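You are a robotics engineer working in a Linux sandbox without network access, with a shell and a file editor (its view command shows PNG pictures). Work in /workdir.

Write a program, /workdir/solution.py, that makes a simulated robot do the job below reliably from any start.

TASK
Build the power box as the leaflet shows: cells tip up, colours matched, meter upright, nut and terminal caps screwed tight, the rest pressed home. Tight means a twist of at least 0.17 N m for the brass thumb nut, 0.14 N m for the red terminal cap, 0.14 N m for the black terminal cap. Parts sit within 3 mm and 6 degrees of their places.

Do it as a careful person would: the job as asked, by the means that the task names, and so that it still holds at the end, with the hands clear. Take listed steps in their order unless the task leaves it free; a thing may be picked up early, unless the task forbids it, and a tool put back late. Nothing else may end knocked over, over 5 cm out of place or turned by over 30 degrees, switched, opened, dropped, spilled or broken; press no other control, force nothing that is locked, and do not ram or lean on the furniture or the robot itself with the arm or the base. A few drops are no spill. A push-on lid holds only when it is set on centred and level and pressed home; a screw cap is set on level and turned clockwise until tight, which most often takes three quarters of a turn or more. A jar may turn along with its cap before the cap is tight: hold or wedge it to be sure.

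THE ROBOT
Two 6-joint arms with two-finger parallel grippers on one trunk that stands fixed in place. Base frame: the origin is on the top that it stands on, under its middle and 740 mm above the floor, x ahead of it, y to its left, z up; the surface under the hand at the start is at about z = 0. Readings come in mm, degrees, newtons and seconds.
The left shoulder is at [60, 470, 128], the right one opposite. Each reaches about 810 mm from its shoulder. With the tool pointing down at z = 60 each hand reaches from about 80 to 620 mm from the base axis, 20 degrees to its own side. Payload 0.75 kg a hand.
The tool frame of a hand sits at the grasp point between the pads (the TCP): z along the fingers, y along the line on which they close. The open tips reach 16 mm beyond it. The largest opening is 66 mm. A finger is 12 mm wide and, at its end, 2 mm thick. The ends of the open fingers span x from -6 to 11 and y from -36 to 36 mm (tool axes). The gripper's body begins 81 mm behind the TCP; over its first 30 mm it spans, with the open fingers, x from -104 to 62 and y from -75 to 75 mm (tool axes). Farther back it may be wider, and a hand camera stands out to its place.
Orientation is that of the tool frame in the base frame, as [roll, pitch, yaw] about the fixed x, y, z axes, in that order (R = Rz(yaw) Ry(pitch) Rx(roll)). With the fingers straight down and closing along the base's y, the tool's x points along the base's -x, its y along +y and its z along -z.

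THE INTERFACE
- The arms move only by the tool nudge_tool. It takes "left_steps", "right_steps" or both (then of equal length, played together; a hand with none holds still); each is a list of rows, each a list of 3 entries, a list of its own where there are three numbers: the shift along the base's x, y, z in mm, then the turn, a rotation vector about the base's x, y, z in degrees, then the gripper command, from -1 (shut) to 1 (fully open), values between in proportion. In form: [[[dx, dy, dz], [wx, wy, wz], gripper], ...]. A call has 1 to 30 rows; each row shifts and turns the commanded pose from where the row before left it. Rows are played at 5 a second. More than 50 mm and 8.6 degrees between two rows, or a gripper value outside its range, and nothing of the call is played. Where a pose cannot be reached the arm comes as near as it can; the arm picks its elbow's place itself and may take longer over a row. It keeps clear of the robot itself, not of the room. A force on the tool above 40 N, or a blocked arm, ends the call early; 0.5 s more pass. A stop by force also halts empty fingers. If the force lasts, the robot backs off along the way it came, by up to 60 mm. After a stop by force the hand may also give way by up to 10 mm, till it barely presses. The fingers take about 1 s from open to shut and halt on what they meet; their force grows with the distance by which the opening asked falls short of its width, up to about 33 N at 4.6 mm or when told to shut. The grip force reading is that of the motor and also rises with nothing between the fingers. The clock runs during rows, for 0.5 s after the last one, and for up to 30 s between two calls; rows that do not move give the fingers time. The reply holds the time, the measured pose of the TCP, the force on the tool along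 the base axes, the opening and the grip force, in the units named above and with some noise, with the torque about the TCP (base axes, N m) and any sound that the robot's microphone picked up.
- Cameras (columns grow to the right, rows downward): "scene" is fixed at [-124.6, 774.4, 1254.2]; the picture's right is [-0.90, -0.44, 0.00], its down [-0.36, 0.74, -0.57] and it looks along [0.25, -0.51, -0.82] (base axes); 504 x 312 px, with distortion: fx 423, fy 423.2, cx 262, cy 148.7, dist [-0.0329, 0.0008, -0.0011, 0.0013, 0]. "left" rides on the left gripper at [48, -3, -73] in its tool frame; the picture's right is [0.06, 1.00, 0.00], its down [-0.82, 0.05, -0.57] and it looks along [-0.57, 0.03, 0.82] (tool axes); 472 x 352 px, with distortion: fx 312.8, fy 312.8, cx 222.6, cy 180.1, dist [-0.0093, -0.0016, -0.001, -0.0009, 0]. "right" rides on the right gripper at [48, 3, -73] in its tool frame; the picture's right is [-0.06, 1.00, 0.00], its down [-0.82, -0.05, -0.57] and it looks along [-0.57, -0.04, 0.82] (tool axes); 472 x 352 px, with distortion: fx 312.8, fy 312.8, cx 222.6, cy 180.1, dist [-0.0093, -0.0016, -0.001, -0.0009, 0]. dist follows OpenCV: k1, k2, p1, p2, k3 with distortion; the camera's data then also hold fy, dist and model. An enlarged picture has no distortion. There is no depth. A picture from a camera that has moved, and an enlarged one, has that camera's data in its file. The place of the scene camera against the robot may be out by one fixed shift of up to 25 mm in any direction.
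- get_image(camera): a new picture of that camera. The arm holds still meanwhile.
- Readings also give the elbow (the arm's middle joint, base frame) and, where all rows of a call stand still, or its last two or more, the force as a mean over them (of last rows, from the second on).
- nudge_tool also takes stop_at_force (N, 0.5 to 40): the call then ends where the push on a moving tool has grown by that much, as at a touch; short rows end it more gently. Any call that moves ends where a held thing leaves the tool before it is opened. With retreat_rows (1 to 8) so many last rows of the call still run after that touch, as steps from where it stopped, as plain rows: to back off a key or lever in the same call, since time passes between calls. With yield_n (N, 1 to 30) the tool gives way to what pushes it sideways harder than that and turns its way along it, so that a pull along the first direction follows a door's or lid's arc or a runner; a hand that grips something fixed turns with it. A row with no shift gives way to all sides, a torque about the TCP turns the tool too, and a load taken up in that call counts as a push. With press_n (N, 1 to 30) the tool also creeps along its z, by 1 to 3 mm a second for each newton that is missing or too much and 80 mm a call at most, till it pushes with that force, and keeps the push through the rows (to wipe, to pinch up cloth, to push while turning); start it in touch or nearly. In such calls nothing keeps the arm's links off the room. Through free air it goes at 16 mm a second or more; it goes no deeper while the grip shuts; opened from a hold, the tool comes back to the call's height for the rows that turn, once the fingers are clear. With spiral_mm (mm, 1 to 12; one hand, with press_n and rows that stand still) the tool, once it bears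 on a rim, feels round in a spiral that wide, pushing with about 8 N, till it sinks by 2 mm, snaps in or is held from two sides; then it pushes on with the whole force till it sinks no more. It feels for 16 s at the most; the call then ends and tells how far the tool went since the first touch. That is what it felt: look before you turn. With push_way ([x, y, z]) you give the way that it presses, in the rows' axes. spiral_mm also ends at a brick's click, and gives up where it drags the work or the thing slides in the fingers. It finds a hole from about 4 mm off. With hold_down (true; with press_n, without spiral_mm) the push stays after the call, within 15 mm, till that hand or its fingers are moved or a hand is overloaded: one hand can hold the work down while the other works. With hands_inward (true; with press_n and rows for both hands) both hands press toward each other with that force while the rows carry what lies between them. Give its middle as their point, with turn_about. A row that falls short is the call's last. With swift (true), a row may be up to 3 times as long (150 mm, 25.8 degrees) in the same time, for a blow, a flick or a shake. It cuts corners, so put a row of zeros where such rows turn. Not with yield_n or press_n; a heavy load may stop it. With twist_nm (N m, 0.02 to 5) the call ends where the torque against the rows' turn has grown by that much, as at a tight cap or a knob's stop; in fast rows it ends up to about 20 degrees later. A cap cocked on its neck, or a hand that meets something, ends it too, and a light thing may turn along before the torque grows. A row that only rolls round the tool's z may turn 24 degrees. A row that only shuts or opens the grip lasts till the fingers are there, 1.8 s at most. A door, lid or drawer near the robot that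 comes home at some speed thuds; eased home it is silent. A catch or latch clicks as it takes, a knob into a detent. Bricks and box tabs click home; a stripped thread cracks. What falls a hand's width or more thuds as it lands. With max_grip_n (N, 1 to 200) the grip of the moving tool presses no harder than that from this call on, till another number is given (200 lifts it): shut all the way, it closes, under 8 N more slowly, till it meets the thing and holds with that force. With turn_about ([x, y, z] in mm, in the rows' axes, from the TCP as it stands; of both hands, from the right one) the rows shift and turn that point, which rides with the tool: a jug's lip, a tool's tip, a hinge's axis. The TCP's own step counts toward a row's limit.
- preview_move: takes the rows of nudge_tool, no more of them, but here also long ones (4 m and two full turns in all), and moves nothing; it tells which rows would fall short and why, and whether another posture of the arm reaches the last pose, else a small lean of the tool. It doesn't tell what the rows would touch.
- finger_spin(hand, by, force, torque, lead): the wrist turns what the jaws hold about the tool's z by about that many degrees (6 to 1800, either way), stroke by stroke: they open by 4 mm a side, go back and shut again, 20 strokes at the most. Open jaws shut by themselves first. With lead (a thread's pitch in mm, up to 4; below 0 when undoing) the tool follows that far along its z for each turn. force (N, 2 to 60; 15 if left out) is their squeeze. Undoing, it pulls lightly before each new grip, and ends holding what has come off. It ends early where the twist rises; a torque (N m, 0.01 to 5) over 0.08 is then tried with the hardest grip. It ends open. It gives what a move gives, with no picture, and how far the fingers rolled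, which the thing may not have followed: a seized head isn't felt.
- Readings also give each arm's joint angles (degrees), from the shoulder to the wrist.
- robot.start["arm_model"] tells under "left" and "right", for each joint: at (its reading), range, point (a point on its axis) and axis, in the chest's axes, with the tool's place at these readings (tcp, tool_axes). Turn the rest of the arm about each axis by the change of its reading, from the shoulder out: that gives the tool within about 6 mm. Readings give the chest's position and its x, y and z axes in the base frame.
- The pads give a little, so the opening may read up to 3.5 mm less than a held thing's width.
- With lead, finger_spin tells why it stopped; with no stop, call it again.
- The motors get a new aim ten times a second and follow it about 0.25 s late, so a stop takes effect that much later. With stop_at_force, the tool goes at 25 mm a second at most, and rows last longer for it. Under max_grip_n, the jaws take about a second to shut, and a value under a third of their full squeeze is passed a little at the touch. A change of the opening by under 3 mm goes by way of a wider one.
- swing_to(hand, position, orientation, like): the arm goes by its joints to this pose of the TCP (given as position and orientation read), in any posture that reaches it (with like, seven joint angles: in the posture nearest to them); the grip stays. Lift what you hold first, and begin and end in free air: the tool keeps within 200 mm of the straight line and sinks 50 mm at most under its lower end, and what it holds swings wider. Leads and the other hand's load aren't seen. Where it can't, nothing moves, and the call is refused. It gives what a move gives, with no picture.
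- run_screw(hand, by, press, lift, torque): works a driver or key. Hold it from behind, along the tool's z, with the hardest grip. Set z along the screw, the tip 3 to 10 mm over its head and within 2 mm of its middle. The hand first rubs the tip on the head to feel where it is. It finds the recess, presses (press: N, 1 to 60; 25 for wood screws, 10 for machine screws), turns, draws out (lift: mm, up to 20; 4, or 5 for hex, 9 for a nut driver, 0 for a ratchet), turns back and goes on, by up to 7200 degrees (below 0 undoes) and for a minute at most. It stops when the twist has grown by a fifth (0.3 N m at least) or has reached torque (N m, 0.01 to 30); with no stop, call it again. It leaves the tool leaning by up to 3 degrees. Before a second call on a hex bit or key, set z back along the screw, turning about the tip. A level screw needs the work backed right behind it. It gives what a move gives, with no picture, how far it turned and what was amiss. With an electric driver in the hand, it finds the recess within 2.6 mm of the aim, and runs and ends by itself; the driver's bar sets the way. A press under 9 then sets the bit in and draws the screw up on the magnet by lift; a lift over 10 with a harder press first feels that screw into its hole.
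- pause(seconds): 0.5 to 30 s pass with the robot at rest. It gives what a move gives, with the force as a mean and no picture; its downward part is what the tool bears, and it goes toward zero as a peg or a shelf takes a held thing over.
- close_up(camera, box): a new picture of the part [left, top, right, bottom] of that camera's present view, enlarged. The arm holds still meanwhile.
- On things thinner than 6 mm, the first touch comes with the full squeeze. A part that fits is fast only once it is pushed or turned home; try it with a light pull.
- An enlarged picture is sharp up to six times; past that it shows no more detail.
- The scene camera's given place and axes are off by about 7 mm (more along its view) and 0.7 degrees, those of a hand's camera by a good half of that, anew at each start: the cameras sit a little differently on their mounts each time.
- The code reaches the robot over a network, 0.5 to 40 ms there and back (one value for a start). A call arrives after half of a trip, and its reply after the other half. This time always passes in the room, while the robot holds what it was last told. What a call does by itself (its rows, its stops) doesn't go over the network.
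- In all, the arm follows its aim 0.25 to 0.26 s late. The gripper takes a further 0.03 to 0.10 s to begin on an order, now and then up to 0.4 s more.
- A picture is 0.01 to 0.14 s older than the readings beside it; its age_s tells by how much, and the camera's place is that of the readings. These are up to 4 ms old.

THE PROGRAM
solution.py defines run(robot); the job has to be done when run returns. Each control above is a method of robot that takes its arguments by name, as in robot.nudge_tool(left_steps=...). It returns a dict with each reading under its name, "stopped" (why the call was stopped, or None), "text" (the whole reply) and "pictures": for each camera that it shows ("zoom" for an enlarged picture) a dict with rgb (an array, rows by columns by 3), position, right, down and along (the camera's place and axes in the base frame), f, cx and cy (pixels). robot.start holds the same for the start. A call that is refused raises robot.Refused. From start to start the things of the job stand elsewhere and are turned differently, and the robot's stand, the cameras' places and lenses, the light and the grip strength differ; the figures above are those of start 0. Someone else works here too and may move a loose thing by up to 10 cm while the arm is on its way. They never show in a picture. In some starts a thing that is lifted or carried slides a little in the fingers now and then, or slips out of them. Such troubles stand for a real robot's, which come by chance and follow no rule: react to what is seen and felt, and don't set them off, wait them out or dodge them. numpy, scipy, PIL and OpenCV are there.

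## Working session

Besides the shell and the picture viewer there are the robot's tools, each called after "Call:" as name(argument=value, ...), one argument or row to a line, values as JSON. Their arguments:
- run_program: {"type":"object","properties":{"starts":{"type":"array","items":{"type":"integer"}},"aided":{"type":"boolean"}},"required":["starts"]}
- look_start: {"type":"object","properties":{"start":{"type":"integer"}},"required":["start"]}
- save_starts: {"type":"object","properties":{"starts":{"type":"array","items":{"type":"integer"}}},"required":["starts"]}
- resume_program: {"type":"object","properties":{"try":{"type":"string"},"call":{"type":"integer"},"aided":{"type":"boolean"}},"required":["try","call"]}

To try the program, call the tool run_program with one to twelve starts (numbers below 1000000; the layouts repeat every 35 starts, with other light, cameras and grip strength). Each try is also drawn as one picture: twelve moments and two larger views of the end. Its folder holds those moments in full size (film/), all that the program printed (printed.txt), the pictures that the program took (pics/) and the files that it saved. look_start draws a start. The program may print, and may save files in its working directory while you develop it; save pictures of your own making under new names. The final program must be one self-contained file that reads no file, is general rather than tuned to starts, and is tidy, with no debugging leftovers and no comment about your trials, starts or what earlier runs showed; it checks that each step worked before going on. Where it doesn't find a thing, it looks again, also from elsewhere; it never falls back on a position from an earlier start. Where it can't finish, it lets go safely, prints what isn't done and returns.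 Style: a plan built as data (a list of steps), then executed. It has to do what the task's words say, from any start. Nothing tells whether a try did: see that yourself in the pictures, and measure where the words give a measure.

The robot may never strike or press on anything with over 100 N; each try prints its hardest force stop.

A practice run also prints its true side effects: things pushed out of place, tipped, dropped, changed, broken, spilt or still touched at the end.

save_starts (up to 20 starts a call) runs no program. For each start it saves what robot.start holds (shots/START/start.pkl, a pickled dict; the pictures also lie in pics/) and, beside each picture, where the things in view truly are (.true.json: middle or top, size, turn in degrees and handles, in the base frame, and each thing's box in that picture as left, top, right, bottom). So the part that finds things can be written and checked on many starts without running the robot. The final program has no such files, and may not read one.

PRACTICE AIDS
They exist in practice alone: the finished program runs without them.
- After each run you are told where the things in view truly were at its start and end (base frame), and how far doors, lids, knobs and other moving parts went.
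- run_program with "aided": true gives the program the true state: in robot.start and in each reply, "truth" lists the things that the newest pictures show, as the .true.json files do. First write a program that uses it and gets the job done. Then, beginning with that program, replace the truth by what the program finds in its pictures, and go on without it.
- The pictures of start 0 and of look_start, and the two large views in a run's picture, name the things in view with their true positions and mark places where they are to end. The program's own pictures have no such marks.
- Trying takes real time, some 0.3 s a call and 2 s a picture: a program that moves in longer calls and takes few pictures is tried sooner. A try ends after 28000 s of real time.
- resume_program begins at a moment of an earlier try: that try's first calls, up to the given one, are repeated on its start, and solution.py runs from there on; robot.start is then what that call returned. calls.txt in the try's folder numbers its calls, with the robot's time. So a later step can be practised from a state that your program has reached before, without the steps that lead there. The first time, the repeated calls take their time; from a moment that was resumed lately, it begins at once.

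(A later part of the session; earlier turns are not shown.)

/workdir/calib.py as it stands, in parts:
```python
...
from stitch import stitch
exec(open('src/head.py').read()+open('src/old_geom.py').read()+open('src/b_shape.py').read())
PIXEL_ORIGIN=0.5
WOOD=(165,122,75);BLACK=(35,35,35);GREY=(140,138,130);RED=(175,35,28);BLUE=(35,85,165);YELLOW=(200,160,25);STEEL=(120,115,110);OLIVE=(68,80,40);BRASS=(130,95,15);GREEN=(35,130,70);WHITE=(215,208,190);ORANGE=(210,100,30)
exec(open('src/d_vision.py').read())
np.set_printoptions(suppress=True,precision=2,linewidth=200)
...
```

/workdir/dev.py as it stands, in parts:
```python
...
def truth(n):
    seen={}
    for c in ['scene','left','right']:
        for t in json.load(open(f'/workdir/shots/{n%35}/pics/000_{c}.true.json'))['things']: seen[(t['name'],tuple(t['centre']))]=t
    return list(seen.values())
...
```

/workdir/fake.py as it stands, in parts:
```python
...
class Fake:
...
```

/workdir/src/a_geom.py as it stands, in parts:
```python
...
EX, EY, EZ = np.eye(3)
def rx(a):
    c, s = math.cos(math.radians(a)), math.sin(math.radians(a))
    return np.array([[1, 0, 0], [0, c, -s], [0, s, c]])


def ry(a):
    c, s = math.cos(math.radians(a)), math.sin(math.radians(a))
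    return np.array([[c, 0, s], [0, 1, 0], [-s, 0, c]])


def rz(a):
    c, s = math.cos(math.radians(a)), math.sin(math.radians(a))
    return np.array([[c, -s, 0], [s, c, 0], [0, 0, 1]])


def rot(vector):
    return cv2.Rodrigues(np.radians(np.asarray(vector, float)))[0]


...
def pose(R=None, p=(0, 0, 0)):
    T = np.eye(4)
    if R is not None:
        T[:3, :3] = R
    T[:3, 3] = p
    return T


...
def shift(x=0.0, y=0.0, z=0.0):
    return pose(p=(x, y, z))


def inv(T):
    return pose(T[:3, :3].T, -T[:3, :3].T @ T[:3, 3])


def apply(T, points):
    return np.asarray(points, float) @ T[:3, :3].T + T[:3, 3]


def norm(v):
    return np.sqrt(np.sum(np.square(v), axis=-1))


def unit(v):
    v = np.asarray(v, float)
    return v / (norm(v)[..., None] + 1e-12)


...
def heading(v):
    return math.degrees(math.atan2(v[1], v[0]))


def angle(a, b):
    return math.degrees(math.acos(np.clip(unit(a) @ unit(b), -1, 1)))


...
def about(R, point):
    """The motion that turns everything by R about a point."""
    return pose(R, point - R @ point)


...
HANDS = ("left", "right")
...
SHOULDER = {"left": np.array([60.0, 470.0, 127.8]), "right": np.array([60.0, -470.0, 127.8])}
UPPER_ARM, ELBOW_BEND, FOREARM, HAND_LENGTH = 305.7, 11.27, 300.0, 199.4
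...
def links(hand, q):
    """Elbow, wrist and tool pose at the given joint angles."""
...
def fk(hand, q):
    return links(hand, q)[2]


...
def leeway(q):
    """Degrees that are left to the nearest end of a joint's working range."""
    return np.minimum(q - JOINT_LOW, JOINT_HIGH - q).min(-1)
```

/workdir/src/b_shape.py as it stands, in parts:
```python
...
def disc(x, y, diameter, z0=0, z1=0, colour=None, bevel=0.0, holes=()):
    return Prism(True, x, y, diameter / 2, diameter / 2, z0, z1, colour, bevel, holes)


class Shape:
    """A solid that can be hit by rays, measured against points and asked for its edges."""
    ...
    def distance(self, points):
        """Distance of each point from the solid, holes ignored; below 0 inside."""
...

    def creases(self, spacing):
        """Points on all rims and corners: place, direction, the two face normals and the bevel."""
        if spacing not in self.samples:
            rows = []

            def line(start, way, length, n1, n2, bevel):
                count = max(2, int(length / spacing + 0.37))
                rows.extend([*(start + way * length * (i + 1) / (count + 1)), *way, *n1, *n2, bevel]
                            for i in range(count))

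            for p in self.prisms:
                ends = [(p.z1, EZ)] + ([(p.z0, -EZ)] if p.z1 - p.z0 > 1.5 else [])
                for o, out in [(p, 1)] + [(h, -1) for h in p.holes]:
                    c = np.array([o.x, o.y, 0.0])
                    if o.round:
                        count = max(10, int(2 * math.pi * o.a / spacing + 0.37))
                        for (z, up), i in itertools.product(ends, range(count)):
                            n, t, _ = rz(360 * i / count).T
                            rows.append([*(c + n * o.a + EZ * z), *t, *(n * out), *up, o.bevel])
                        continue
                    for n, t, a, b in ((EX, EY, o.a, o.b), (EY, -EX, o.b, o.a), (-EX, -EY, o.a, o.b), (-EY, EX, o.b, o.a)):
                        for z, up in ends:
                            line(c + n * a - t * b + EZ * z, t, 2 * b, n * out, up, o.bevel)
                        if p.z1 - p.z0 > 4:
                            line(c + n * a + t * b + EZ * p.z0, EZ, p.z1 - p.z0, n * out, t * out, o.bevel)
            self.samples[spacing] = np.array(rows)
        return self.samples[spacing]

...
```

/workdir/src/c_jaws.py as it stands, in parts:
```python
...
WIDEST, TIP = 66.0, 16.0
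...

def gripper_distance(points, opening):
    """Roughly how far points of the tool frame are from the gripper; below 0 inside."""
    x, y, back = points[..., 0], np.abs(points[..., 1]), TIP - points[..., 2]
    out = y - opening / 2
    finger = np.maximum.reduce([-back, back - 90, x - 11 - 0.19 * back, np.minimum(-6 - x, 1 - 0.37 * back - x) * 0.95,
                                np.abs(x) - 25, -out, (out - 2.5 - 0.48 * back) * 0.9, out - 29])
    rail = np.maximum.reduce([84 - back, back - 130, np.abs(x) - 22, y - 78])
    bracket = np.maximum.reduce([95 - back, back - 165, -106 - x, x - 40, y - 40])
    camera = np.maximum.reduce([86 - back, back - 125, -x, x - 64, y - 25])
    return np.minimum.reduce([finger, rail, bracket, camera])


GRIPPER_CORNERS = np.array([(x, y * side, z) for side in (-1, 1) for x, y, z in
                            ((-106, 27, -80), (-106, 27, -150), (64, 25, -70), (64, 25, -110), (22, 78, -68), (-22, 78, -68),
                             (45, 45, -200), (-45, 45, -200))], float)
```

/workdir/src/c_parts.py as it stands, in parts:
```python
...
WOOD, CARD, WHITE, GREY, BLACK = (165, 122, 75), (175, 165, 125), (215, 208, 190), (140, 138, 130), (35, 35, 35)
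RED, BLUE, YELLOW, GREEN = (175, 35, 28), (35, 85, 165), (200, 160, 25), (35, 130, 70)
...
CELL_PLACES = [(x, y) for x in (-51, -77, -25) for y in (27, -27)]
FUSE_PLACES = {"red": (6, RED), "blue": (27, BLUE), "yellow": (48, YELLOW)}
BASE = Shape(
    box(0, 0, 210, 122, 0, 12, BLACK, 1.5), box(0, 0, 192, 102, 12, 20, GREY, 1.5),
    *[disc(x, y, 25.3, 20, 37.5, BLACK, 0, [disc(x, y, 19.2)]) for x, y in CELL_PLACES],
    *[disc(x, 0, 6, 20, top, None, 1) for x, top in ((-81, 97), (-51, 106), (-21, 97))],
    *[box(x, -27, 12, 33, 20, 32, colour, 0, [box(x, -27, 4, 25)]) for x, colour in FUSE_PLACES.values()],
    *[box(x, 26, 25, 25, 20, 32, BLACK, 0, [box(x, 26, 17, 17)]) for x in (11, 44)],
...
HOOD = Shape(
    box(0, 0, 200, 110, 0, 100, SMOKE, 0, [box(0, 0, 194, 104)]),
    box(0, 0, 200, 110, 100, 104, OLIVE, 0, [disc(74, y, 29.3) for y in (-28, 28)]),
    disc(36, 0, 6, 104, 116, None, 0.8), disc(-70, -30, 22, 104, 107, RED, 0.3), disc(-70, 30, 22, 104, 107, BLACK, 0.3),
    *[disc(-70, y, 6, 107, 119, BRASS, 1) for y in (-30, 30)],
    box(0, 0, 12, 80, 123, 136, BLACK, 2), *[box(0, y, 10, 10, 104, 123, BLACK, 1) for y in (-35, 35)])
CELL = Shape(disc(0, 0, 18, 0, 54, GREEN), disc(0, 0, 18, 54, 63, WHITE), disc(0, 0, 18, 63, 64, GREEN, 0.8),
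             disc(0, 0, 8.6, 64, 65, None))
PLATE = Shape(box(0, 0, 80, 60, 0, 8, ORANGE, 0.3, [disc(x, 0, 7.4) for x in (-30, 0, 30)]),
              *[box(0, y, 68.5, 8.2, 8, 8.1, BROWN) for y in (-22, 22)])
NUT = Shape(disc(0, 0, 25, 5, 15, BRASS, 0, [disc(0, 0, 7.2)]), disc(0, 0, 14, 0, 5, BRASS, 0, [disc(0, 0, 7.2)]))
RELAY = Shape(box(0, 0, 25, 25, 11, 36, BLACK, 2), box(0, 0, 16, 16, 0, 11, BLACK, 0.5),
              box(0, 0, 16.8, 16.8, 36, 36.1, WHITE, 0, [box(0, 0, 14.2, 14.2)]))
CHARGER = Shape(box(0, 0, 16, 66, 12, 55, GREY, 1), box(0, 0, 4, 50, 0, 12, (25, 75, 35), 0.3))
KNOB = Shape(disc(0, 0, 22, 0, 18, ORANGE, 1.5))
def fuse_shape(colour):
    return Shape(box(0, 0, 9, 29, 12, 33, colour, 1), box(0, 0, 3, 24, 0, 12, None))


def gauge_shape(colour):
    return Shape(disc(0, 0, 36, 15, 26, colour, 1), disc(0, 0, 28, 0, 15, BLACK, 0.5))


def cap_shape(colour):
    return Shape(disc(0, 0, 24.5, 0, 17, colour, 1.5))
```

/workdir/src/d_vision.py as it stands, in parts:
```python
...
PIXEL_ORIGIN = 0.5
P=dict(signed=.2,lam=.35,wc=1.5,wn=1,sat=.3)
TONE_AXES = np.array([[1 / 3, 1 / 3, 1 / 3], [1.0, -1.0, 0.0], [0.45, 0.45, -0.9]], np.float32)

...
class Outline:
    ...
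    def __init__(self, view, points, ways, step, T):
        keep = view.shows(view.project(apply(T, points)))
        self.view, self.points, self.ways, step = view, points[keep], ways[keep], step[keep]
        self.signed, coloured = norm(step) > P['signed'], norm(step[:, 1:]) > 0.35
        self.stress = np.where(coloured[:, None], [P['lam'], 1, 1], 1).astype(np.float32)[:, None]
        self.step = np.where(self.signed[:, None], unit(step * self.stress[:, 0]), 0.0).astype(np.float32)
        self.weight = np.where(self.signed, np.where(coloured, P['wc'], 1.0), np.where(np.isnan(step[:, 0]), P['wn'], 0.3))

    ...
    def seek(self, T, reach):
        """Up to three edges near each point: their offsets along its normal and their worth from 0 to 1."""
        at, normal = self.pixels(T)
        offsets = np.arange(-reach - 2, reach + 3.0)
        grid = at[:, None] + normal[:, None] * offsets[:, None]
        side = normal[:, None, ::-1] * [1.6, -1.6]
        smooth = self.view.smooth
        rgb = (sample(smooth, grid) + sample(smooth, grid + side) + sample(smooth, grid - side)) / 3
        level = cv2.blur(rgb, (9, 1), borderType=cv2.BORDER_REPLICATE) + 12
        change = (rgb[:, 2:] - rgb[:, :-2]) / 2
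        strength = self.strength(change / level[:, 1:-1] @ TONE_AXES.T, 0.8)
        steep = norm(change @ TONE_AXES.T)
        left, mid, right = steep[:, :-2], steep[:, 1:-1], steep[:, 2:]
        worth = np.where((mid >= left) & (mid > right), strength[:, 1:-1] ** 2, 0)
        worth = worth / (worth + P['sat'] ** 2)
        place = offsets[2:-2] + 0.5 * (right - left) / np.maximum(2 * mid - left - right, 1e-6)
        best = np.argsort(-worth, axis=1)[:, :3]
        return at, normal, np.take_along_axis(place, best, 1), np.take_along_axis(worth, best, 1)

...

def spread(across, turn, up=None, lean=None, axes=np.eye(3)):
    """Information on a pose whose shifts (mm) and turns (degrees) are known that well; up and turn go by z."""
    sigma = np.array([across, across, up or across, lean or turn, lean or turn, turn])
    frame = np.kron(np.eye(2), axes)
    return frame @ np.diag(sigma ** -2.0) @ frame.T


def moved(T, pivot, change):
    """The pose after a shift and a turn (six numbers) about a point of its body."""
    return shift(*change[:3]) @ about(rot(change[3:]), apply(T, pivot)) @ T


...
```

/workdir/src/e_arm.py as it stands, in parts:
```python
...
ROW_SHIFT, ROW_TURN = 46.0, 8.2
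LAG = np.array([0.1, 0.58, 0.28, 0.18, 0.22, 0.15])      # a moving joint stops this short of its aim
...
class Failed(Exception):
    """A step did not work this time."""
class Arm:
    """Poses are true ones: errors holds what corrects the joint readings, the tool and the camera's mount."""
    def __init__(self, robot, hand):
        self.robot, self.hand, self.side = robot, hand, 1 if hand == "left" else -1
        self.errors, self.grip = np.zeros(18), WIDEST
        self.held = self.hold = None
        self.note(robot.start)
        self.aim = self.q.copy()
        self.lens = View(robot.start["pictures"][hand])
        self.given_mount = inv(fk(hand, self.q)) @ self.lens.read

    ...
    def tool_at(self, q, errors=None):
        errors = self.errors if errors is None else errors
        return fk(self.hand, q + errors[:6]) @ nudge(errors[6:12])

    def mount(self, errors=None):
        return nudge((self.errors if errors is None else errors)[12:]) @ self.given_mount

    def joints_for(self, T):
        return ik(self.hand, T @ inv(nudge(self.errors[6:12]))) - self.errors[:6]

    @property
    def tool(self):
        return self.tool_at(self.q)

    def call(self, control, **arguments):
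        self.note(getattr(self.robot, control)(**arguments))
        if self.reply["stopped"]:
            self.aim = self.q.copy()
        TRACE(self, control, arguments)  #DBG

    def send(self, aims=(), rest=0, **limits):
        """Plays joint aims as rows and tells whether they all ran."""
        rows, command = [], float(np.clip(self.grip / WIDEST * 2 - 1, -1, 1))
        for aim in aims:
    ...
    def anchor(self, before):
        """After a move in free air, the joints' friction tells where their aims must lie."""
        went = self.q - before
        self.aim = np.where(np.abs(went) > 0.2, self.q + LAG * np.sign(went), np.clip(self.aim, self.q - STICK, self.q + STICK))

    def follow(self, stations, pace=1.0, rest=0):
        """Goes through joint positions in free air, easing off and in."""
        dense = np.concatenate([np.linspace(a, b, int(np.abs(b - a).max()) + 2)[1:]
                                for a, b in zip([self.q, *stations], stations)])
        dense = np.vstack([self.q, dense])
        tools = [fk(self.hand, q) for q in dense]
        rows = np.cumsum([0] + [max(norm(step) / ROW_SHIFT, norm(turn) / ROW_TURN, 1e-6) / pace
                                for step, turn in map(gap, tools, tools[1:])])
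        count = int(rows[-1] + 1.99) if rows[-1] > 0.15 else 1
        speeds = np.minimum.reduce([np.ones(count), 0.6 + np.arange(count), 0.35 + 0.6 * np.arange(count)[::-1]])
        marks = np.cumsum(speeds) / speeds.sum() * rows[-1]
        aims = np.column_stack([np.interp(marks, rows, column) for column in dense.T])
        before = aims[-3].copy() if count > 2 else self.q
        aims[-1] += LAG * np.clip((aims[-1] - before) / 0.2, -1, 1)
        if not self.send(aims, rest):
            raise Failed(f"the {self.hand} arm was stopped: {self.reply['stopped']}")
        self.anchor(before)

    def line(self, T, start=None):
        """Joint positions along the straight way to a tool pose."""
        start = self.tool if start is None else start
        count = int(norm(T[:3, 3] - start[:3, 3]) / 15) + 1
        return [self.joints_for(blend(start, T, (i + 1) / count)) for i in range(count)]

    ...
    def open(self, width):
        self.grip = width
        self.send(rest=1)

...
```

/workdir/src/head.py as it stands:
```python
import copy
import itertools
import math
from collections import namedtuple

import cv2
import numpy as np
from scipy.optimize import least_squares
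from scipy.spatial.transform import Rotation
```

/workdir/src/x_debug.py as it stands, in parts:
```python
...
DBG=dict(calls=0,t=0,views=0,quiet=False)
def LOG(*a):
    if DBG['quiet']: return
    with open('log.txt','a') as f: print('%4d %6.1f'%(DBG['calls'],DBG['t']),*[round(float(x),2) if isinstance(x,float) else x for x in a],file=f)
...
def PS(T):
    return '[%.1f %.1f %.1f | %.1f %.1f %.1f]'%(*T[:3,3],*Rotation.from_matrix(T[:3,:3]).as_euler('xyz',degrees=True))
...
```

```bash
cd /workdir && ./py - <<'E'
s=open('src/d_vision.py').read()
s=s.replace("\nP=dict(signed=.2,lam=.35,wc=1.5,wn=1,sat=.3)","").replace("P['signed']","0.2").replace("P['lam']","0.5").replace("P['wc']","1.5").replace("P['wn']","1.0").replace("P['sat']","0.22")
a=s.index('def spread');b=s.index('def moved')
s=s[:a]+'''def spread(shifts, turns, axes=np.eye(3)):
    """Information on a pose whose shifts and turns along the given axes are known that well."""
    frame = np.kron(np.eye(2), axes[:3, :3])
    return frame @ np.diag(np.concatenate([np.ones(3) * shifts, np.ones(3) * turns]) ** -2.0) @ frame.T


'''+s[b:]
open('src/d_vision.py','w').write(s)
s=open('src/b_shape.py').read()
s=s.replace('''    def creases(self''','''    @functools.cached_property
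    def cloud(self):
        """Points on the tops and walls, close enough together to keep a finger out."""
        points = []
        for p in (p for p in self.prisms if p.z1 - p.z0 > 0.5):
            step = 5.0 if max(p.a, p.b) < 45 else 9.0
            xs, ys = (np.linspace(-half, half, int(2 * half / step) + 2) for half in (p.a, p.b))
            top = np.array(list(itertools.product(xs, ys)))
            rim = top[(np.abs(top) > [p.a - 0.01, p.b - 0.01]).any(1)]
            if p.round:
                rim = np.array([rz(a)[:2, 0] for a in np.linspace(0, 360, int(p.a) + 5, endpoint=False)]) * p.a
                top = np.vstack([rim, top[norm(top) < p.a - 2]])
            layers = [(top, p.z1)] + [(rim, z) for z in np.arange(p.z1 - 2 * step, p.z0 - 0.1, -2 * step)]
            points += [np.column_stack([flat + [p.x, p.y], np.full(len(flat), z)]) for flat, z in layers]
        return np.concatenate(points)

    def creases(self''')
open('src/b_shape.py','w').write(s)
s=open('src/c_jaws.py').read()
s=s[:s.index('def gripper_distance')]+'''def gripper_distance(points, opening):
    """Roughly how far points of the tool frame are from the gripper; below 0 inside."""
    def most(*values):
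        return functools.reduce(np.maximum, values)

    x, y, back = points[..., 0], np.abs(points[..., 1]), TIP - points[..., 2]
    out = y - opening / 2
    finger = most(-back, back - 90, x - 9 - 0.19 * back, np.minimum(-6 - x, -2 - 0.37 * back - x) * 0.95,
                  np.abs(x) - 25, -out, (out - 2.2 - 0.48 * back) * 0.9, out - 29)
    rail = most(84 - back, back - 130, np.abs(x) - 22, y - 78)
    bracket = most(95 - back, back - 165, -106 - x, x, y - 30)
    camera = most(86 - back, back - 125, -x, x - 64, y - 25)
    wrist = most(97 - back, back - 255, np.abs(x) - 42, y - 48)
    return -most(-finger, -rail, -bracket, -camera, -wrist)


BODY_CORNERS = np.array([(x, y * side, z) for side in (-1, 1) for x, y, z in (
    (-106, 30, -79), (-106, 30, -149), (64, 25, -70), (64, 25, -109), (22, 78, -68), (-22, 78, -68),
    (42, 48, -239), (-42, 48, -239))], float)
TIP_CORNERS = np.array([(-6, 0, TIP), (8.5, 0, TIP)])


'''
open('src/c_jaws.py','w').write(s)
s=open('src/e_arm.py').read()
a=s.index('    def follow');b=s.index('    def line')
s=s[:a]+'''    def timetable(self, stations, pace=1.0):
        """One joint aim for each row on the way through the stations, easing off and in."""
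        dense = np.vstack([self.q] + [np.linspace(a, b, int(np.abs(b - a).max() / 3) + 2)[1:]
                                      for a, b in zip([self.q, *stations], stations)])
        tools = [fk(self.hand, q) for q in dense]
        rows = np.cumsum([0] + [max(norm(step) / ROW_SHIFT, norm(turn) / ROW_TURN, 1e-6) / pace
                                for step, turn in map(gap, tools, tools[1:])])
        count = int(rows[-1] + 2.05) if rows[-1] > 0.4 else 1
        speeds = np.minimum.reduce([np.ones(count), 0.6 + np.arange(count), 0.35 + 0.65 * np.arange(count)[::-1]])
        marks = np.cumsum(speeds) / speeds.sum() * rows[-1]
        return np.column_stack([np.interp(marks, rows, column) for column in dense.T])

    def follow(self, stations, pace=1.0, rest=0):
        """Goes through joint positions in free air."""
        aims = self.timetable(stations, pace)
        before = aims[-3].copy() if len(aims) > 2 else self.q
        aims += LAG * np.clip(np.diff(aims, axis=0, prepend=[self.q]) / 0.15, -1, 1)
        if not self.send(aims, rest):
            raise Failed(f"the {self.hand} arm was stopped: {self.reply['stopped']}")
        self.anchor(before)

'''+s[b:]
open('src/e_arm.py','w').write(s)
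E
sed -i 's/^import itertools/import functools\nimport itertools/' src/head.py
cat > src/g_kinds.py <<'E'
# ---------------------------------------------------------------- how the parts can be held and laid down

Grip = namedtuple("Grip", "axis width point cost")
Grasps = namedtuple("Grasps", "poses widths costs")

UPRIGHT, OVERTURNED, ON_FACE, ON_BACK, ON_LEFT, ON_RIGHT = np.eye(3), ry(180), ry(90), ry(-90), rx(90), rx(-90)


class Kind:
    """A sort of part. It looks the same after a turn by period; stands are the ways it may be laid down."""

    def __init__(self, name, shape, period=360, grips=(), stands=(UPRIGHT,), falls=()):
        self.name, self.shape, self.period, self.grips, self.stands = name, shape, period, grips, stands
        self.round = shape.prisms[0].round
        self.rests = [UPRIGHT, *falls]

    def resting(self, R, x, y, floor=0.0):
        """The pose with the part's middle over a place and its lowest point on the floor."""
        middle = R @ self.shape.middle
        return pose(R, (x - middle[0], y - middle[1], floor - (self.shape.corners @ R[2]).min()))

    @functools.cached_property
    def grasps(self):
        """Tool poses in the part's frame, in families whose members differ by the part's symmetry."""
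        poses, widths, costs = [], [], []
        for grip in self.grips:
            first = -EZ if abs(grip.axis[2]) < 0.5 else EX
            turns = range(0, self.period, 15) if self.round else (0,)
            sides = (1,) if self.round or (self.period < 360 and abs(grip.axis[2]) < 0.5) else (1, -1)
            for turn, side, lean, (bite, extra) in itertools.product(turns, sides, (-4, 4, *range(0, 360, 9)),
                                                                     ((5, 0), (2, 3), (-0.5, 7))):
                y, z = grip.axis * side, rot(grip.axis * lean) @ first
                poses.append(pose(rz(turn)) @ pose(np.column_stack([np.cross(y, z), y, z]), grip.point - z * (TIP - bite)))
                widths.append(grip.width)
                costs.append(grip.cost + extra)
        spins = np.array([pose(rz(a)) for a in range(0, 360, self.period)])
        return Grasps(spins @ np.array(poses)[:, None], np.array(widths), np.array(costs))


def across(axis, width, *heights, cost=0.0):
    """Grips on the part's axis at some heights, the best first."""
    return [Grip(axis, width, EZ * z, cost + rank) for rank, z in enumerate(heights)]


ROUND = 15
TUMBLES = (ON_FACE, OVERTURNED)
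KINDS = {kind.name: kind for kind in (
    Kind("base", BASE),
    Kind("hood", HOOD, 360, across(EX, 12, 127)),
    Kind("cell", CELL, ROUND, across(EY, 18, 51, 56, 60), falls=TUMBLES),
    Kind("plate", PLATE, 180, across(EY, 60, 6.5), falls=(OVERTURNED,)),
    Kind("nut", NUT, ROUND, across(EY, 25, 10.5), falls=TUMBLES),
    *[Kind(f"{name} fuse", fuse_shape(colour), 180, across(EX, 9, 23, 27) + across(EY, 29, 23, 27, cost=1),
           falls=(*TUMBLES, ON_LEFT)) for name, (_, colour) in FUSE_PLACES.items()],
    Kind("relay", RELAY, 90, across(EY, 25, 24, 29), falls=TUMBLES),
    Kind("charger", CHARGER, 180,
         [Grip(EX, 16, np.array([0, y, 42]), abs(y) / 10) for y in (0, -14, 14)]
         + [Grip(EZ, 55, np.array([0, y, 27.5]), abs(y) / 10) for y in (0, -14, 14)],
         stands=(ON_FACE, ON_LEFT), falls=(*TUMBLES, ON_LEFT)),
    Kind("knob", KNOB, ROUND, across(EY, 22, 10.5), falls=TUMBLES),
    Kind("outlet", gauge_shape(BLUE), 180, across(EY, 36, 22), falls=TUMBLES),
    Kind("meter", gauge_shape(WHITE), 360, across(EY, 36, 22), falls=TUMBLES),
    Kind("red cap", cap_shape(RED), ROUND, across(EY, 24.5, 10), falls=TUMBLES),
    Kind("black cap", cap_shape(BLACK), ROUND, across(EY, 24.5, 10), falls=TUMBLES))}


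class Thing:
    """One part. Once it is built in, its pose is relative to what carries it."""

    def __init__(self, kind, T):
        self.kind, self.shape, self.own, self.carrier = kind, kind.shape, T, None

    @property
    def T(self):
        return self.own if self.carrier is None else self.carrier.T @ self.own

    @T.setter
    def T(self, T):
        if self.carrier is None:
            self.own = T
        else:
            self.carrier.T = T @ inv(self.own)

    @property
    def middle(self):
        return apply(self.T, self.shape.middle)


E
cat > src/h_bench.py <<'E'
# ---------------------------------------------------------------- what stands on the table, and moving among it

ROBOT_BODY = np.concatenate([
    Shape(disc(0, 0, 104, 0, 30), disc(0, 0, 80, 30, 70), disc(-10, 0, 60, 70, 250), disc(-40, 0, 70, 250, 500)).cloud[::3],
    *[Shape(disc(x, y, 200, 0, 20), disc(x, y, 130, 20, 150)).cloud[::2] for x, y, _ in SHOULDER.values()]])
PARKED = np.array([0.0, -8.0, 85.0, 0.0, 95.0, 0.0])


class Bench:
    def __init__(self, arms):
        self.arms, self.things = arms, []
        self.clutter = np.zeros((0, 3))
        self.low, self.high = np.array([-120.0, -570.0]), np.array([700.0, 700.0])

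    def named(self, name):
        return [thing for thing in self.things if thing.kind.name == name]

    def standing(self, *without):
        return [t for t in self.things if t not in without and all(t is not arm.held for arm in self.arms)]

    def bodies(self, *without):
        return [(thing.shape, thing.T) for thing in self.standing(*without)]

    def cloud(self, *without):
        clouds = [apply(T, shape.cloud) for shape, T in self.bodies(*without)]
        return np.concatenate([ROBOT_BODY, self.clutter, *clouds]).astype(np.float32)

    def indoors(self, points):
        """How far points keep from the walls."""
        return np.minimum(points[..., :2] - self.low, self.high - points[..., :2]).min(-1)

    def room(self, cloud, tool, opening, load=None):
        """The least distance, up to 30 mm, between the gripper with its load (shape, hold) and the cloud."""
        lowest = lowest_point(tool, load)
        near = cloud[(cloud[:, 2] > lowest - 30) & (np.abs(cloud[:, 0] - tool[0, 3]) < 240)
                     & (np.abs(cloud[:, 1] - tool[1, 3]) < 240)]
        local = apply(inv(tool), near)
        room = gripper_distance(local, opening).min(initial=30.0)
        if load:
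            local = apply(inv(load[1]), local)
            room = load[0].distance(local[norm(local - load[0].middle) < load[0].radius + 30]).min(initial=room)
        return room

    def arm_room(self, cloud, arm, q):
        elbow, wrist, _ = links(arm.hand, q)
        tool, high = arm.tool_at(q), cloud[cloud[:, 2] > wrist[2] - 75]
        along = np.clip((high - wrist) @ unit(elbow - wrist), 0, FOREARM)
        forearm = norm(high - wrist - np.outer(along, unit(elbow - wrist))).min(initial=99.0) - 45
        walls = min(self.indoors(apply(tool, BODY_CORNERS)).min(), self.indoors(elbow) - 25)
        floor = lowest_point(tool, arm.load) + 5
        return min(self.room(cloud, tool, max(arm.opening, arm.grip), arm.load), forearm, walls, floor)

    def travel(self, arm, goal, rest=0, first=()):
        """Takes the arm to a joint position, over whatever stands in the way."""
        for other in self.arms:
            if other is not arm and not other.parked and goal is not PARKED:
                self.travel(other, PARKED)
        cloud, start = self.cloud(), first[-1] if len(first) else arm.q
        ends = [(arm.tool_at(q), self.arm_room(cloud, arm, q)) for q in (arm.q, goal)]
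        choices = []
        for level in (0, 70, 100, 130, 160, 190, 230, 290):
            stations = [*first, *raised(arm, start, level), *raised(arm, goal, level)[::-1], goal]
            aims = np.vstack([arm.q, arm.timetable(stations), goal])
            slack = np.inf
            for q in np.vstack([(aims[:-2] + aims[1:-1] + aims[2:]) / 3, (aims[:-2] + aims[1:-1]) / 2]):
                tool = arm.tool_at(q)
                need = min(18, *(room - 4 + 0.3 * norm(tool[:2, 3] - T[:2, 3]) for T, room in ends))
                slack = min(slack, self.arm_room(cloud, arm, q) - need)
                if slack < -14:
                    break
            choices.append((slack, stations))
            if slack >= 0:
                break
        slack, stations = max(choices, key=lambda choice: choice[0])
        LOG("  travel", arm.hand, goal, "level", level, "slack", slack)  #DBG
        if slack < -14:
            raise Failed(f"no free way for the {arm.hand} arm")
        arm.parked = False
        arm.follow(stations, rest=rest)
        arm.parked = goal is PARKED

    def hover(self, arm, tool, least, *without):
        """The lowest pose, at least so far over a tool pose, that is well clear of everything."""
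        cloud, way = self.cloud(*without), unit(EZ - tool[2, 1] * tool[:3, 1])
        poses = [shift(*(way * height)) @ tool for height in np.arange(least, least + 130, 10)]
        poses = poses[:1] + [T for T in poses[1:] if leeway(arm.joints_for(T)) > -4]
        return max(poses, key=lambda T: min(self.room(cloud, T, max(arm.opening * bool(arm.held), arm.grip), arm.load), 10))


def lowest_point(tool, load=None):
    points = [TIP_CORNERS, BODY_CORNERS] + ([apply(load[1], load[0].corners)] if load else [])
    return (np.concatenate(points) @ tool[2, :3]).min() + tool[2, 3]


def raised(arm, q, level):
    """Joint positions that lift the tool from q till its lowest point is at a level, leaning it if need be."""
    tool, stations = arm.tool_at(q), []
    height = level - lowest_point(tool, arm.load)
    outward = np.cross(unit((tool[:3, 3] - SHOULDER[arm.hand]) * [1, 1, 0]), EZ)
    leans = np.array([about(rot(outward * lean), tool[:3, 3]) @ tool for lean in range(0, 60, 3)])
    for up in np.linspace(0, height, int(height / 45) + 2)[1:] if height > 3 else ():
        options = arm.joints_for(shift(z=up) @ leans)
        stations += list(options[(leeway(options) > -4) & (np.abs(options - q).max(1) < 90)][:1])
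    return stations


E
cat > src/i_route.py <<'E'
# ---------------------------------------------------------------- choosing hands, grasps and places to change grip

Leg = namedtuple("Leg", "arm pick width target release last")

LEG_COST = 25.0


class Stop:
    """A pose of a part, with the cost of each grasp of it for each arm."""

    def __init__(self, bench, thing, T, lean_cost, opening):
        self.bench, self.thing, self.T, self.opening = bench, thing, T, opening
        self.grasps, self.checked = thing.kind.grasps, set()
        up = self.grasps.poses[..., :3, :].swapaxes(-1, -2) @ T[2, :3]
        height = up[..., 3] + T[2, 3]
        tips, body = (height + (up[..., :3] @ corners.T).min(-1) for corners in (TIP_CORNERS, BODY_CORNERS))
        tips -= np.abs(up[..., 1]) * (self.grasps.widths[:, None] + opening) / 2
        some = (np.abs(up[..., 1]) < 0.55) & (up[..., 2] < -0.42) & (tips > 0.3) & (body > 8)
        tools = T @ self.grasps.poses[some]
        lean = np.degrees(np.arccos(np.clip(-tools[:, 2, 2], -1, 1)))
        walls = bench.indoors(tools[:, None, :3, 3] + BODY_CORNERS @ tools[:, :3, :3].swapaxes(1, 2)).min(1)
        self.costs = np.full((2, *some.shape), np.inf, np.float32)
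        for costs, arm in zip(self.costs, bench.arms):
            q = arm.joints_for(tools)
            left = np.minimum(leeway(q), leeway(arm.joints_for(shift(z=45) @ tools)) + 2)
            cost = (lean_cost(lean) + 30 * tools[:, 2, 1] ** 2 + np.maximum(10 - left, 0) ** 2 / 25
                    + np.maximum(35 - q[:, 4], 0) / 5 + np.abs(q[:, 5]) / 60)
            costs[some] = np.where((left > 0) & (walls > 10), cost, np.inf)
        self.best = self.costs.min(-1)

    def check(self, family, cloud):
        """Adds the cost of tight room to a family of grasps; tells whether that was still to do."""
        if family in self.checked:
            return False
        self.checked.add(family)
        opening = min(self.grasps.widths[family] + self.opening, WIDEST)
        for spin in np.flatnonzero(np.isfinite(self.costs[:, family]).any(0)):
            room = self.bench.room(cloud, self.T @ self.grasps.poses[family, spin], opening)
            self.costs[:, family, spin] += 30 / (1 + room) if room > 0 else 30 - 25 * room if room > -3 else np.inf
        self.best[:, family] = self.costs[:, family].min(-1)
        return True

    def grasp(self, hand, family):
        return self.grasps.poses[family, self.costs[hand, family].argmin()]


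def free_places(bench, thing):
    """Some well spread places on the table with room around them."""
    grid = np.stack(np.meshgrid(np.arange(100, 480, 15.0), np.arange(-400, 401, 15.0)), -1).reshape(-1, 2)
    room = cKDTree(bench.cloud(thing)[:, :2]).query(grid)[0] - norm(thing.shape.high[:2])
    wishes = [thing.middle[:2], (190, 0), *[(x, y * side) for side in (1, -1)
                                            for x, y in ((150, 90), (300, 130), (170, 220), (360, 330))]]
    best = {np.argmax(np.minimum(room, 65) - norm(grid - wish) / 4 - 1000 * (room < 15)) for wish in wishes}
    return [(grid[i], room[i]) for i in best if room[i] >= 15]


def next_leg(bench, thing, goal, square, shunned=()):
    """The first carry of the cheapest way to a goal pose; square asks for the tool to end along the part's axis."""
    kind, cloud = thing.kind, bench.cloud(thing)

    def plain(lean):
        return lean ** 2 / 300

    def fine(lean):
        return np.where(lean < 6, 10 * np.maximum(lean - 1.5, 0), np.inf) if square else lean ** 2 / 100

    def search(stops, most):
        stops = [start, end, *stops]
        while True:
            table = np.array([stop.best for stop in stops]).reshape(len(stops), -1)
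            carry = LEG_COST + np.tile(kind.grasps.costs, 2) + np.repeat([3.0 * arm.parked for arm in bench.arms],
                                                                        len(kind.grasps.costs))
            cost, routes = np.where(np.arange(len(stops)) == 0, 0.0, np.inf), [[] for _ in stops]
            for _ in range(most):
                lifted = cost[:, None] + table
                laid = lifted.min(0) + carry + table
                sources, ways = lifted.argmin(0), laid.argmin(1)
                routes = [routes[sources[way]] + [(sources[way], way, to)] if laid[to, way] < cost[to] else routes[to]
                          for to, way in enumerate(ways)]
                cost = np.minimum(cost, laid.min(1))
            route = [(stops[a], *divmod(way, len(kind.grasps.costs)), stops[b]) for a, way, b in routes[1]]
            if not any([stop.check(family, cloud) for a, _, family, b in route for stop in (a, b)]):
                return cost[1], route

    start, end = Stop(bench, thing, thing.T, plain, 10), Stop(bench, thing, goal, fine, 3)
    for arm, tool in shunned:
        alike = np.einsum("...ij,ij", (thing.T @ kind.grasps.poses)[..., :3, :3], tool[:3, :3]) > 2.8
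        start.costs[bench.arms.index(arm)] += 12 * alike
        start.best = start.costs.min(-1)
    cost, route = search([], 1)
    if cost > 2 * LEG_COST + 25:
        stops = []
        for (place, room), R in itertools.product(free_places(bench, thing), kind.stands):
            for yaw in range(0, kind.period if R is UPRIGHT else 360, 30):
                stops.append(Stop(bench, thing, kind.resting(rz(yaw) @ R, *place), lambda lean: plain(lean) + 60 / room, 12))
        cost, route = search(stops, 4)
    LOG("route", kind.name, "%.0f" % cost, [(HANDS[h], PS(a.T @ a.grasp(h, f)), PS(b.T @ b.grasp(h, f))) for a, h, f, b in route])  #DBG
    DBG["route"] = cost, route  #DBG
    if not route:
        raise Failed(f"no hand can take the {kind.name} to its place")
    _, hand, family, target = route[0]
    return Leg(bench.arms[hand], start.grasp(hand, family), kind.grasps.widths[family], target.T,
               target.grasp(hand, family), target is end)


E
./py - <<'E'
s=open('src/e_arm.py').read()
s=s.replace("        self.held = self.hold = None\n","        self.held, self.hold, self.parked = None, None, False\n")
s=s.replace('''    def call(self''','''    @property
    def load(self):
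        """Shape and pose in the tool frame of what the hand holds."""
        return self.held and (self.held.shape, self.hold)

    def call(self''')
open('src/e_arm.py','w').write(s)
E
cat > src/m_plan.py <<'E'
# ---------------------------------------------------------------- the plan

Step = namedtuple("Step", "part onto place depth twist")

PLAN = [
    *[Step("cell", "base", (x, y, 20), 17.5, None) for x, y in CELL_PLACES],
    Step("plate", "base", (-51, 0, 85), 21, None),
    Step("nut", "base", (-51, 0, 93), 13, 0.17),
    *[Step(f"{name} fuse", "base", (x, -27, 20), 12, None) for name, (x, _) in FUSE_PLACES.items()],
    *[Step("relay", "base", (x, 26, 21), 11, None) for x in (11, 44)],
    Step("charger", "base", (80, 0, 20), 12, None),
    Step("hood", "base", (0, 0, 12), 8, None),
    Step("knob", "hood", (36, 0, 104), 12, None),
    Step("outlet", "hood", (74, -28, 89), 15, None),
    Step("meter", "hood", (74, 28, 89), 15, None),
    Step("red cap", "hood", (-70, -30, 107), 12, 0.14),
    Step("black cap", "hood", (-70, 30, 107), 12, 0.14),
]


E
cat > src/x_truth.py <<'E'
NAMES={'power box base':'base','power box hood':'hood','battery cell':'cell','contact plate':'plate','brass thumb nut':'nut','finned charger':'charger','switch knob':'knob','charging outlet':'outlet','volt meter':'meter','red terminal cap':'red cap','black terminal cap':'black cap'}
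def thing_from_truth(t):
    k=KINDS.get(NAMES.get(t['name'],t['name']))
    if k is None: return None
    R=rz(t['yaw'])@ry(t['tilt']);return Thing(k,pose(R,np.array(t['centre'])-R@k.shape.middle-[0,0,.5*(k.shape.high[2]%2>.5)]))
def dev_leaflet():
    return np.array([(495+z*.4,y,z) for y in range(-230,260,14) for z in range(0,260,14)],float)
E
cat > /tmp/g.py <<'E'
from dev import *
import dev;exec(open('src/x_truth.py').read())
from fake import Fake
for s in map(int,sys.argv[1:]):
    rb=Fake(vars(dev),s);arms=[Arm(rb,h) for h in HANDS];B=Bench(arms);B.things=[thing_from_truth(t) for t in truth(s)];B.clutter=dev_leaflet()
    for st in PLAN:
        c=[t for t in B.named(st.part) if t.carrier is None]
        on=B.named(st.onto)[0]
        if not c: t=Thing(KINDS[st.part],shift(*st.place));t.carrier=on;B.things.append(t);continue
        t=c[0];t0=time.time()
        try:
            next_leg(B,t,on.T@shift(*st.place),bool(st.twist));cost,r=DBG['route'];a,h,f,b=r[-1];G=b.grasp(h,f)
            print(s,st.part,'%.2fs cost %.0f'%(time.time()-t0,cost),[(HANDS[h][0],int(angle((a.T@a.grasp(h,f))[:3,2],-EZ)+.5),int(angle((b.T@b.grasp(h,f))[:3,2],-EZ)+.5)) for a,h,f,b in r],'tipz %.0f w%.0f yaw %.0f room %.1f'%(apply(G,[0,0,16])[2],t.kind.grasps.widths[f],heading(G[:,1]),B.room(B.cloud(t),b.T@G,t.kind.grasps.widths[f]+3)))
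        except Failed as e: print(s,e,time.time()-t0)
        t.own=shift(*st.place);t.carrier=on
E
./py /tmp/g.py 1 14
```

```text
1 cell 0.19s cost 30 [('l', 4, 4)] tipz 46 w18 yaw 180 room 10.5
1 cell 0.15s cost 30 [('l', 4, 4)] tipz 46 w18 yaw 180 room 10.5
1 cell 0.26s cost 35 [('l', 4, 4)] tipz 51 w18 yaw 135 room 3.2
1 cell 0.38s cost 34 [('l', 4, 4)] tipz 51 w18 yaw 135 room 3.2
1 cell 0.17s cost 42 [('r', 18, 18)] tipz 46 w18 yaw -60 room 2.5
1 cell 0.46s cost 36 [('r', 9, 9)] tipz 46 w18 yaw -135 room 3.1
1 plate 0.02s cost 43 [('r', 18, 18)] tipz 5 w60 yaw -90 room 2.6
1 nut 0.03s cost 31 [('l', 0, 0)] tipz 6 w25 yaw 135 room 5.5Traceback (most recent call last):
  File "/tmp/g.py", line 12, in <module>
    next_leg(B,t,on.T@shift(*st.place),bool(st.twist));cost,r=DBG['route'];a,h,f,b=r[-1];G=b.grasp(h,f)
    ~~~~~~~~^^^^^^^^^^^^^^^^^^^^^^^^^^^^^^^^^^^^^^^^^^
  File "src/i_route.py", line 93, in next_leg
    for (place, room), R in itertools.product(free_places(bench, thing), kind.stands):
                                              ~~~~~~~~~~~^^^^^^^^^^^^^^
  File "src/i_route.py", line 50, in free_places
    room = cKDTree(bench.cloud(thing)[:, :2]).query(grid)[0] - norm(thing.shape.high[:2])
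           ^^^^^^^
NameError: name 'cKDTree' is not defined
```

```bash
cd /workdir && sed -i 's/^from scipy.spatial.transform/from scipy.spatial import cKDTree\nfrom scipy.spatial.transform/' src/head.py && cp /tmp/g.py routes.py && ./py routes.py 1 14 | grep -v cell
```

```text
1 plate 0.02s cost 43 [('r', 18, 18)] tipz 5 w60 yaw -90 room 2.6
1 nut 0.03s cost 31 [('l', 0, 0)] tipz 6 w25 yaw 135 room 5.5
1 red fuse 0.23s cost 87 [('l', 36, 54), ('l', 9, 9)] tipz 18 w29 yaw 90 room 4.9
1 blue fuse 0.06s cost 33 [('l', 4, 4)] tipz 18 w29 yaw 90 room 5.5
1 relay 0.08s cost 36 [('r', 9, 9)] tipz 24 w25 yaw 90 room 10.8
1 relay 0.03s cost 30 [('r', 4, 4)] tipz 24 w25 yaw -90 room 12.1
1 charger 1.67s cost 100 [('r', 27, 63), ('r', 63, 27)] tipz 38 w16 yaw 0 room 12.9
1 hood 0.01s cost 34 [('r', 18, 18)] tipz 122 w12 yaw 180 room 30.0
1 meter 0.26s cost 35 [('r', 0, 0)] tipz 20 w36 yaw 165 room 5.0
14 plate 0.02s cost 36 [('r', 0, 0)] tipz 4 w60 yaw -90 room 4.5
14 nut 0.02s cost 31 [('r', 0, 0)] tipz 6 w25 yaw -45 room 5.5
14 red fuse 0.05s cost 63 [('l', 36, 36)] tipz 23 w9 yaw 180 room 2.4
14 blue fuse 0.02s cost 46 [('l', 18, 18)] tipz 25 w9 yaw 0 room 2.9
14 yellow fuse 0.11s cost 43 [('r', 18, 18)] tipz 22 w29 yaw 90 room 6.2
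14 relay 0.05s cost 32 [('r', 9, 9)] tipz 24 w25 yaw -90 room 9.7
14 relay 0.21s cost 59 [('l', 0, 0), ('r', 0, 0)] tipz 24 w25 yaw -90 room 13.0
14 charger 1.13s cost 99 [('l', 27, 63), ('r', 63, 27)] tipz 38 w16 yaw 0 room 12.9
14 hood 0.01s cost 30 [('r', 0, 0)] tipz 122 w12 yaw 180 room 30.0
```

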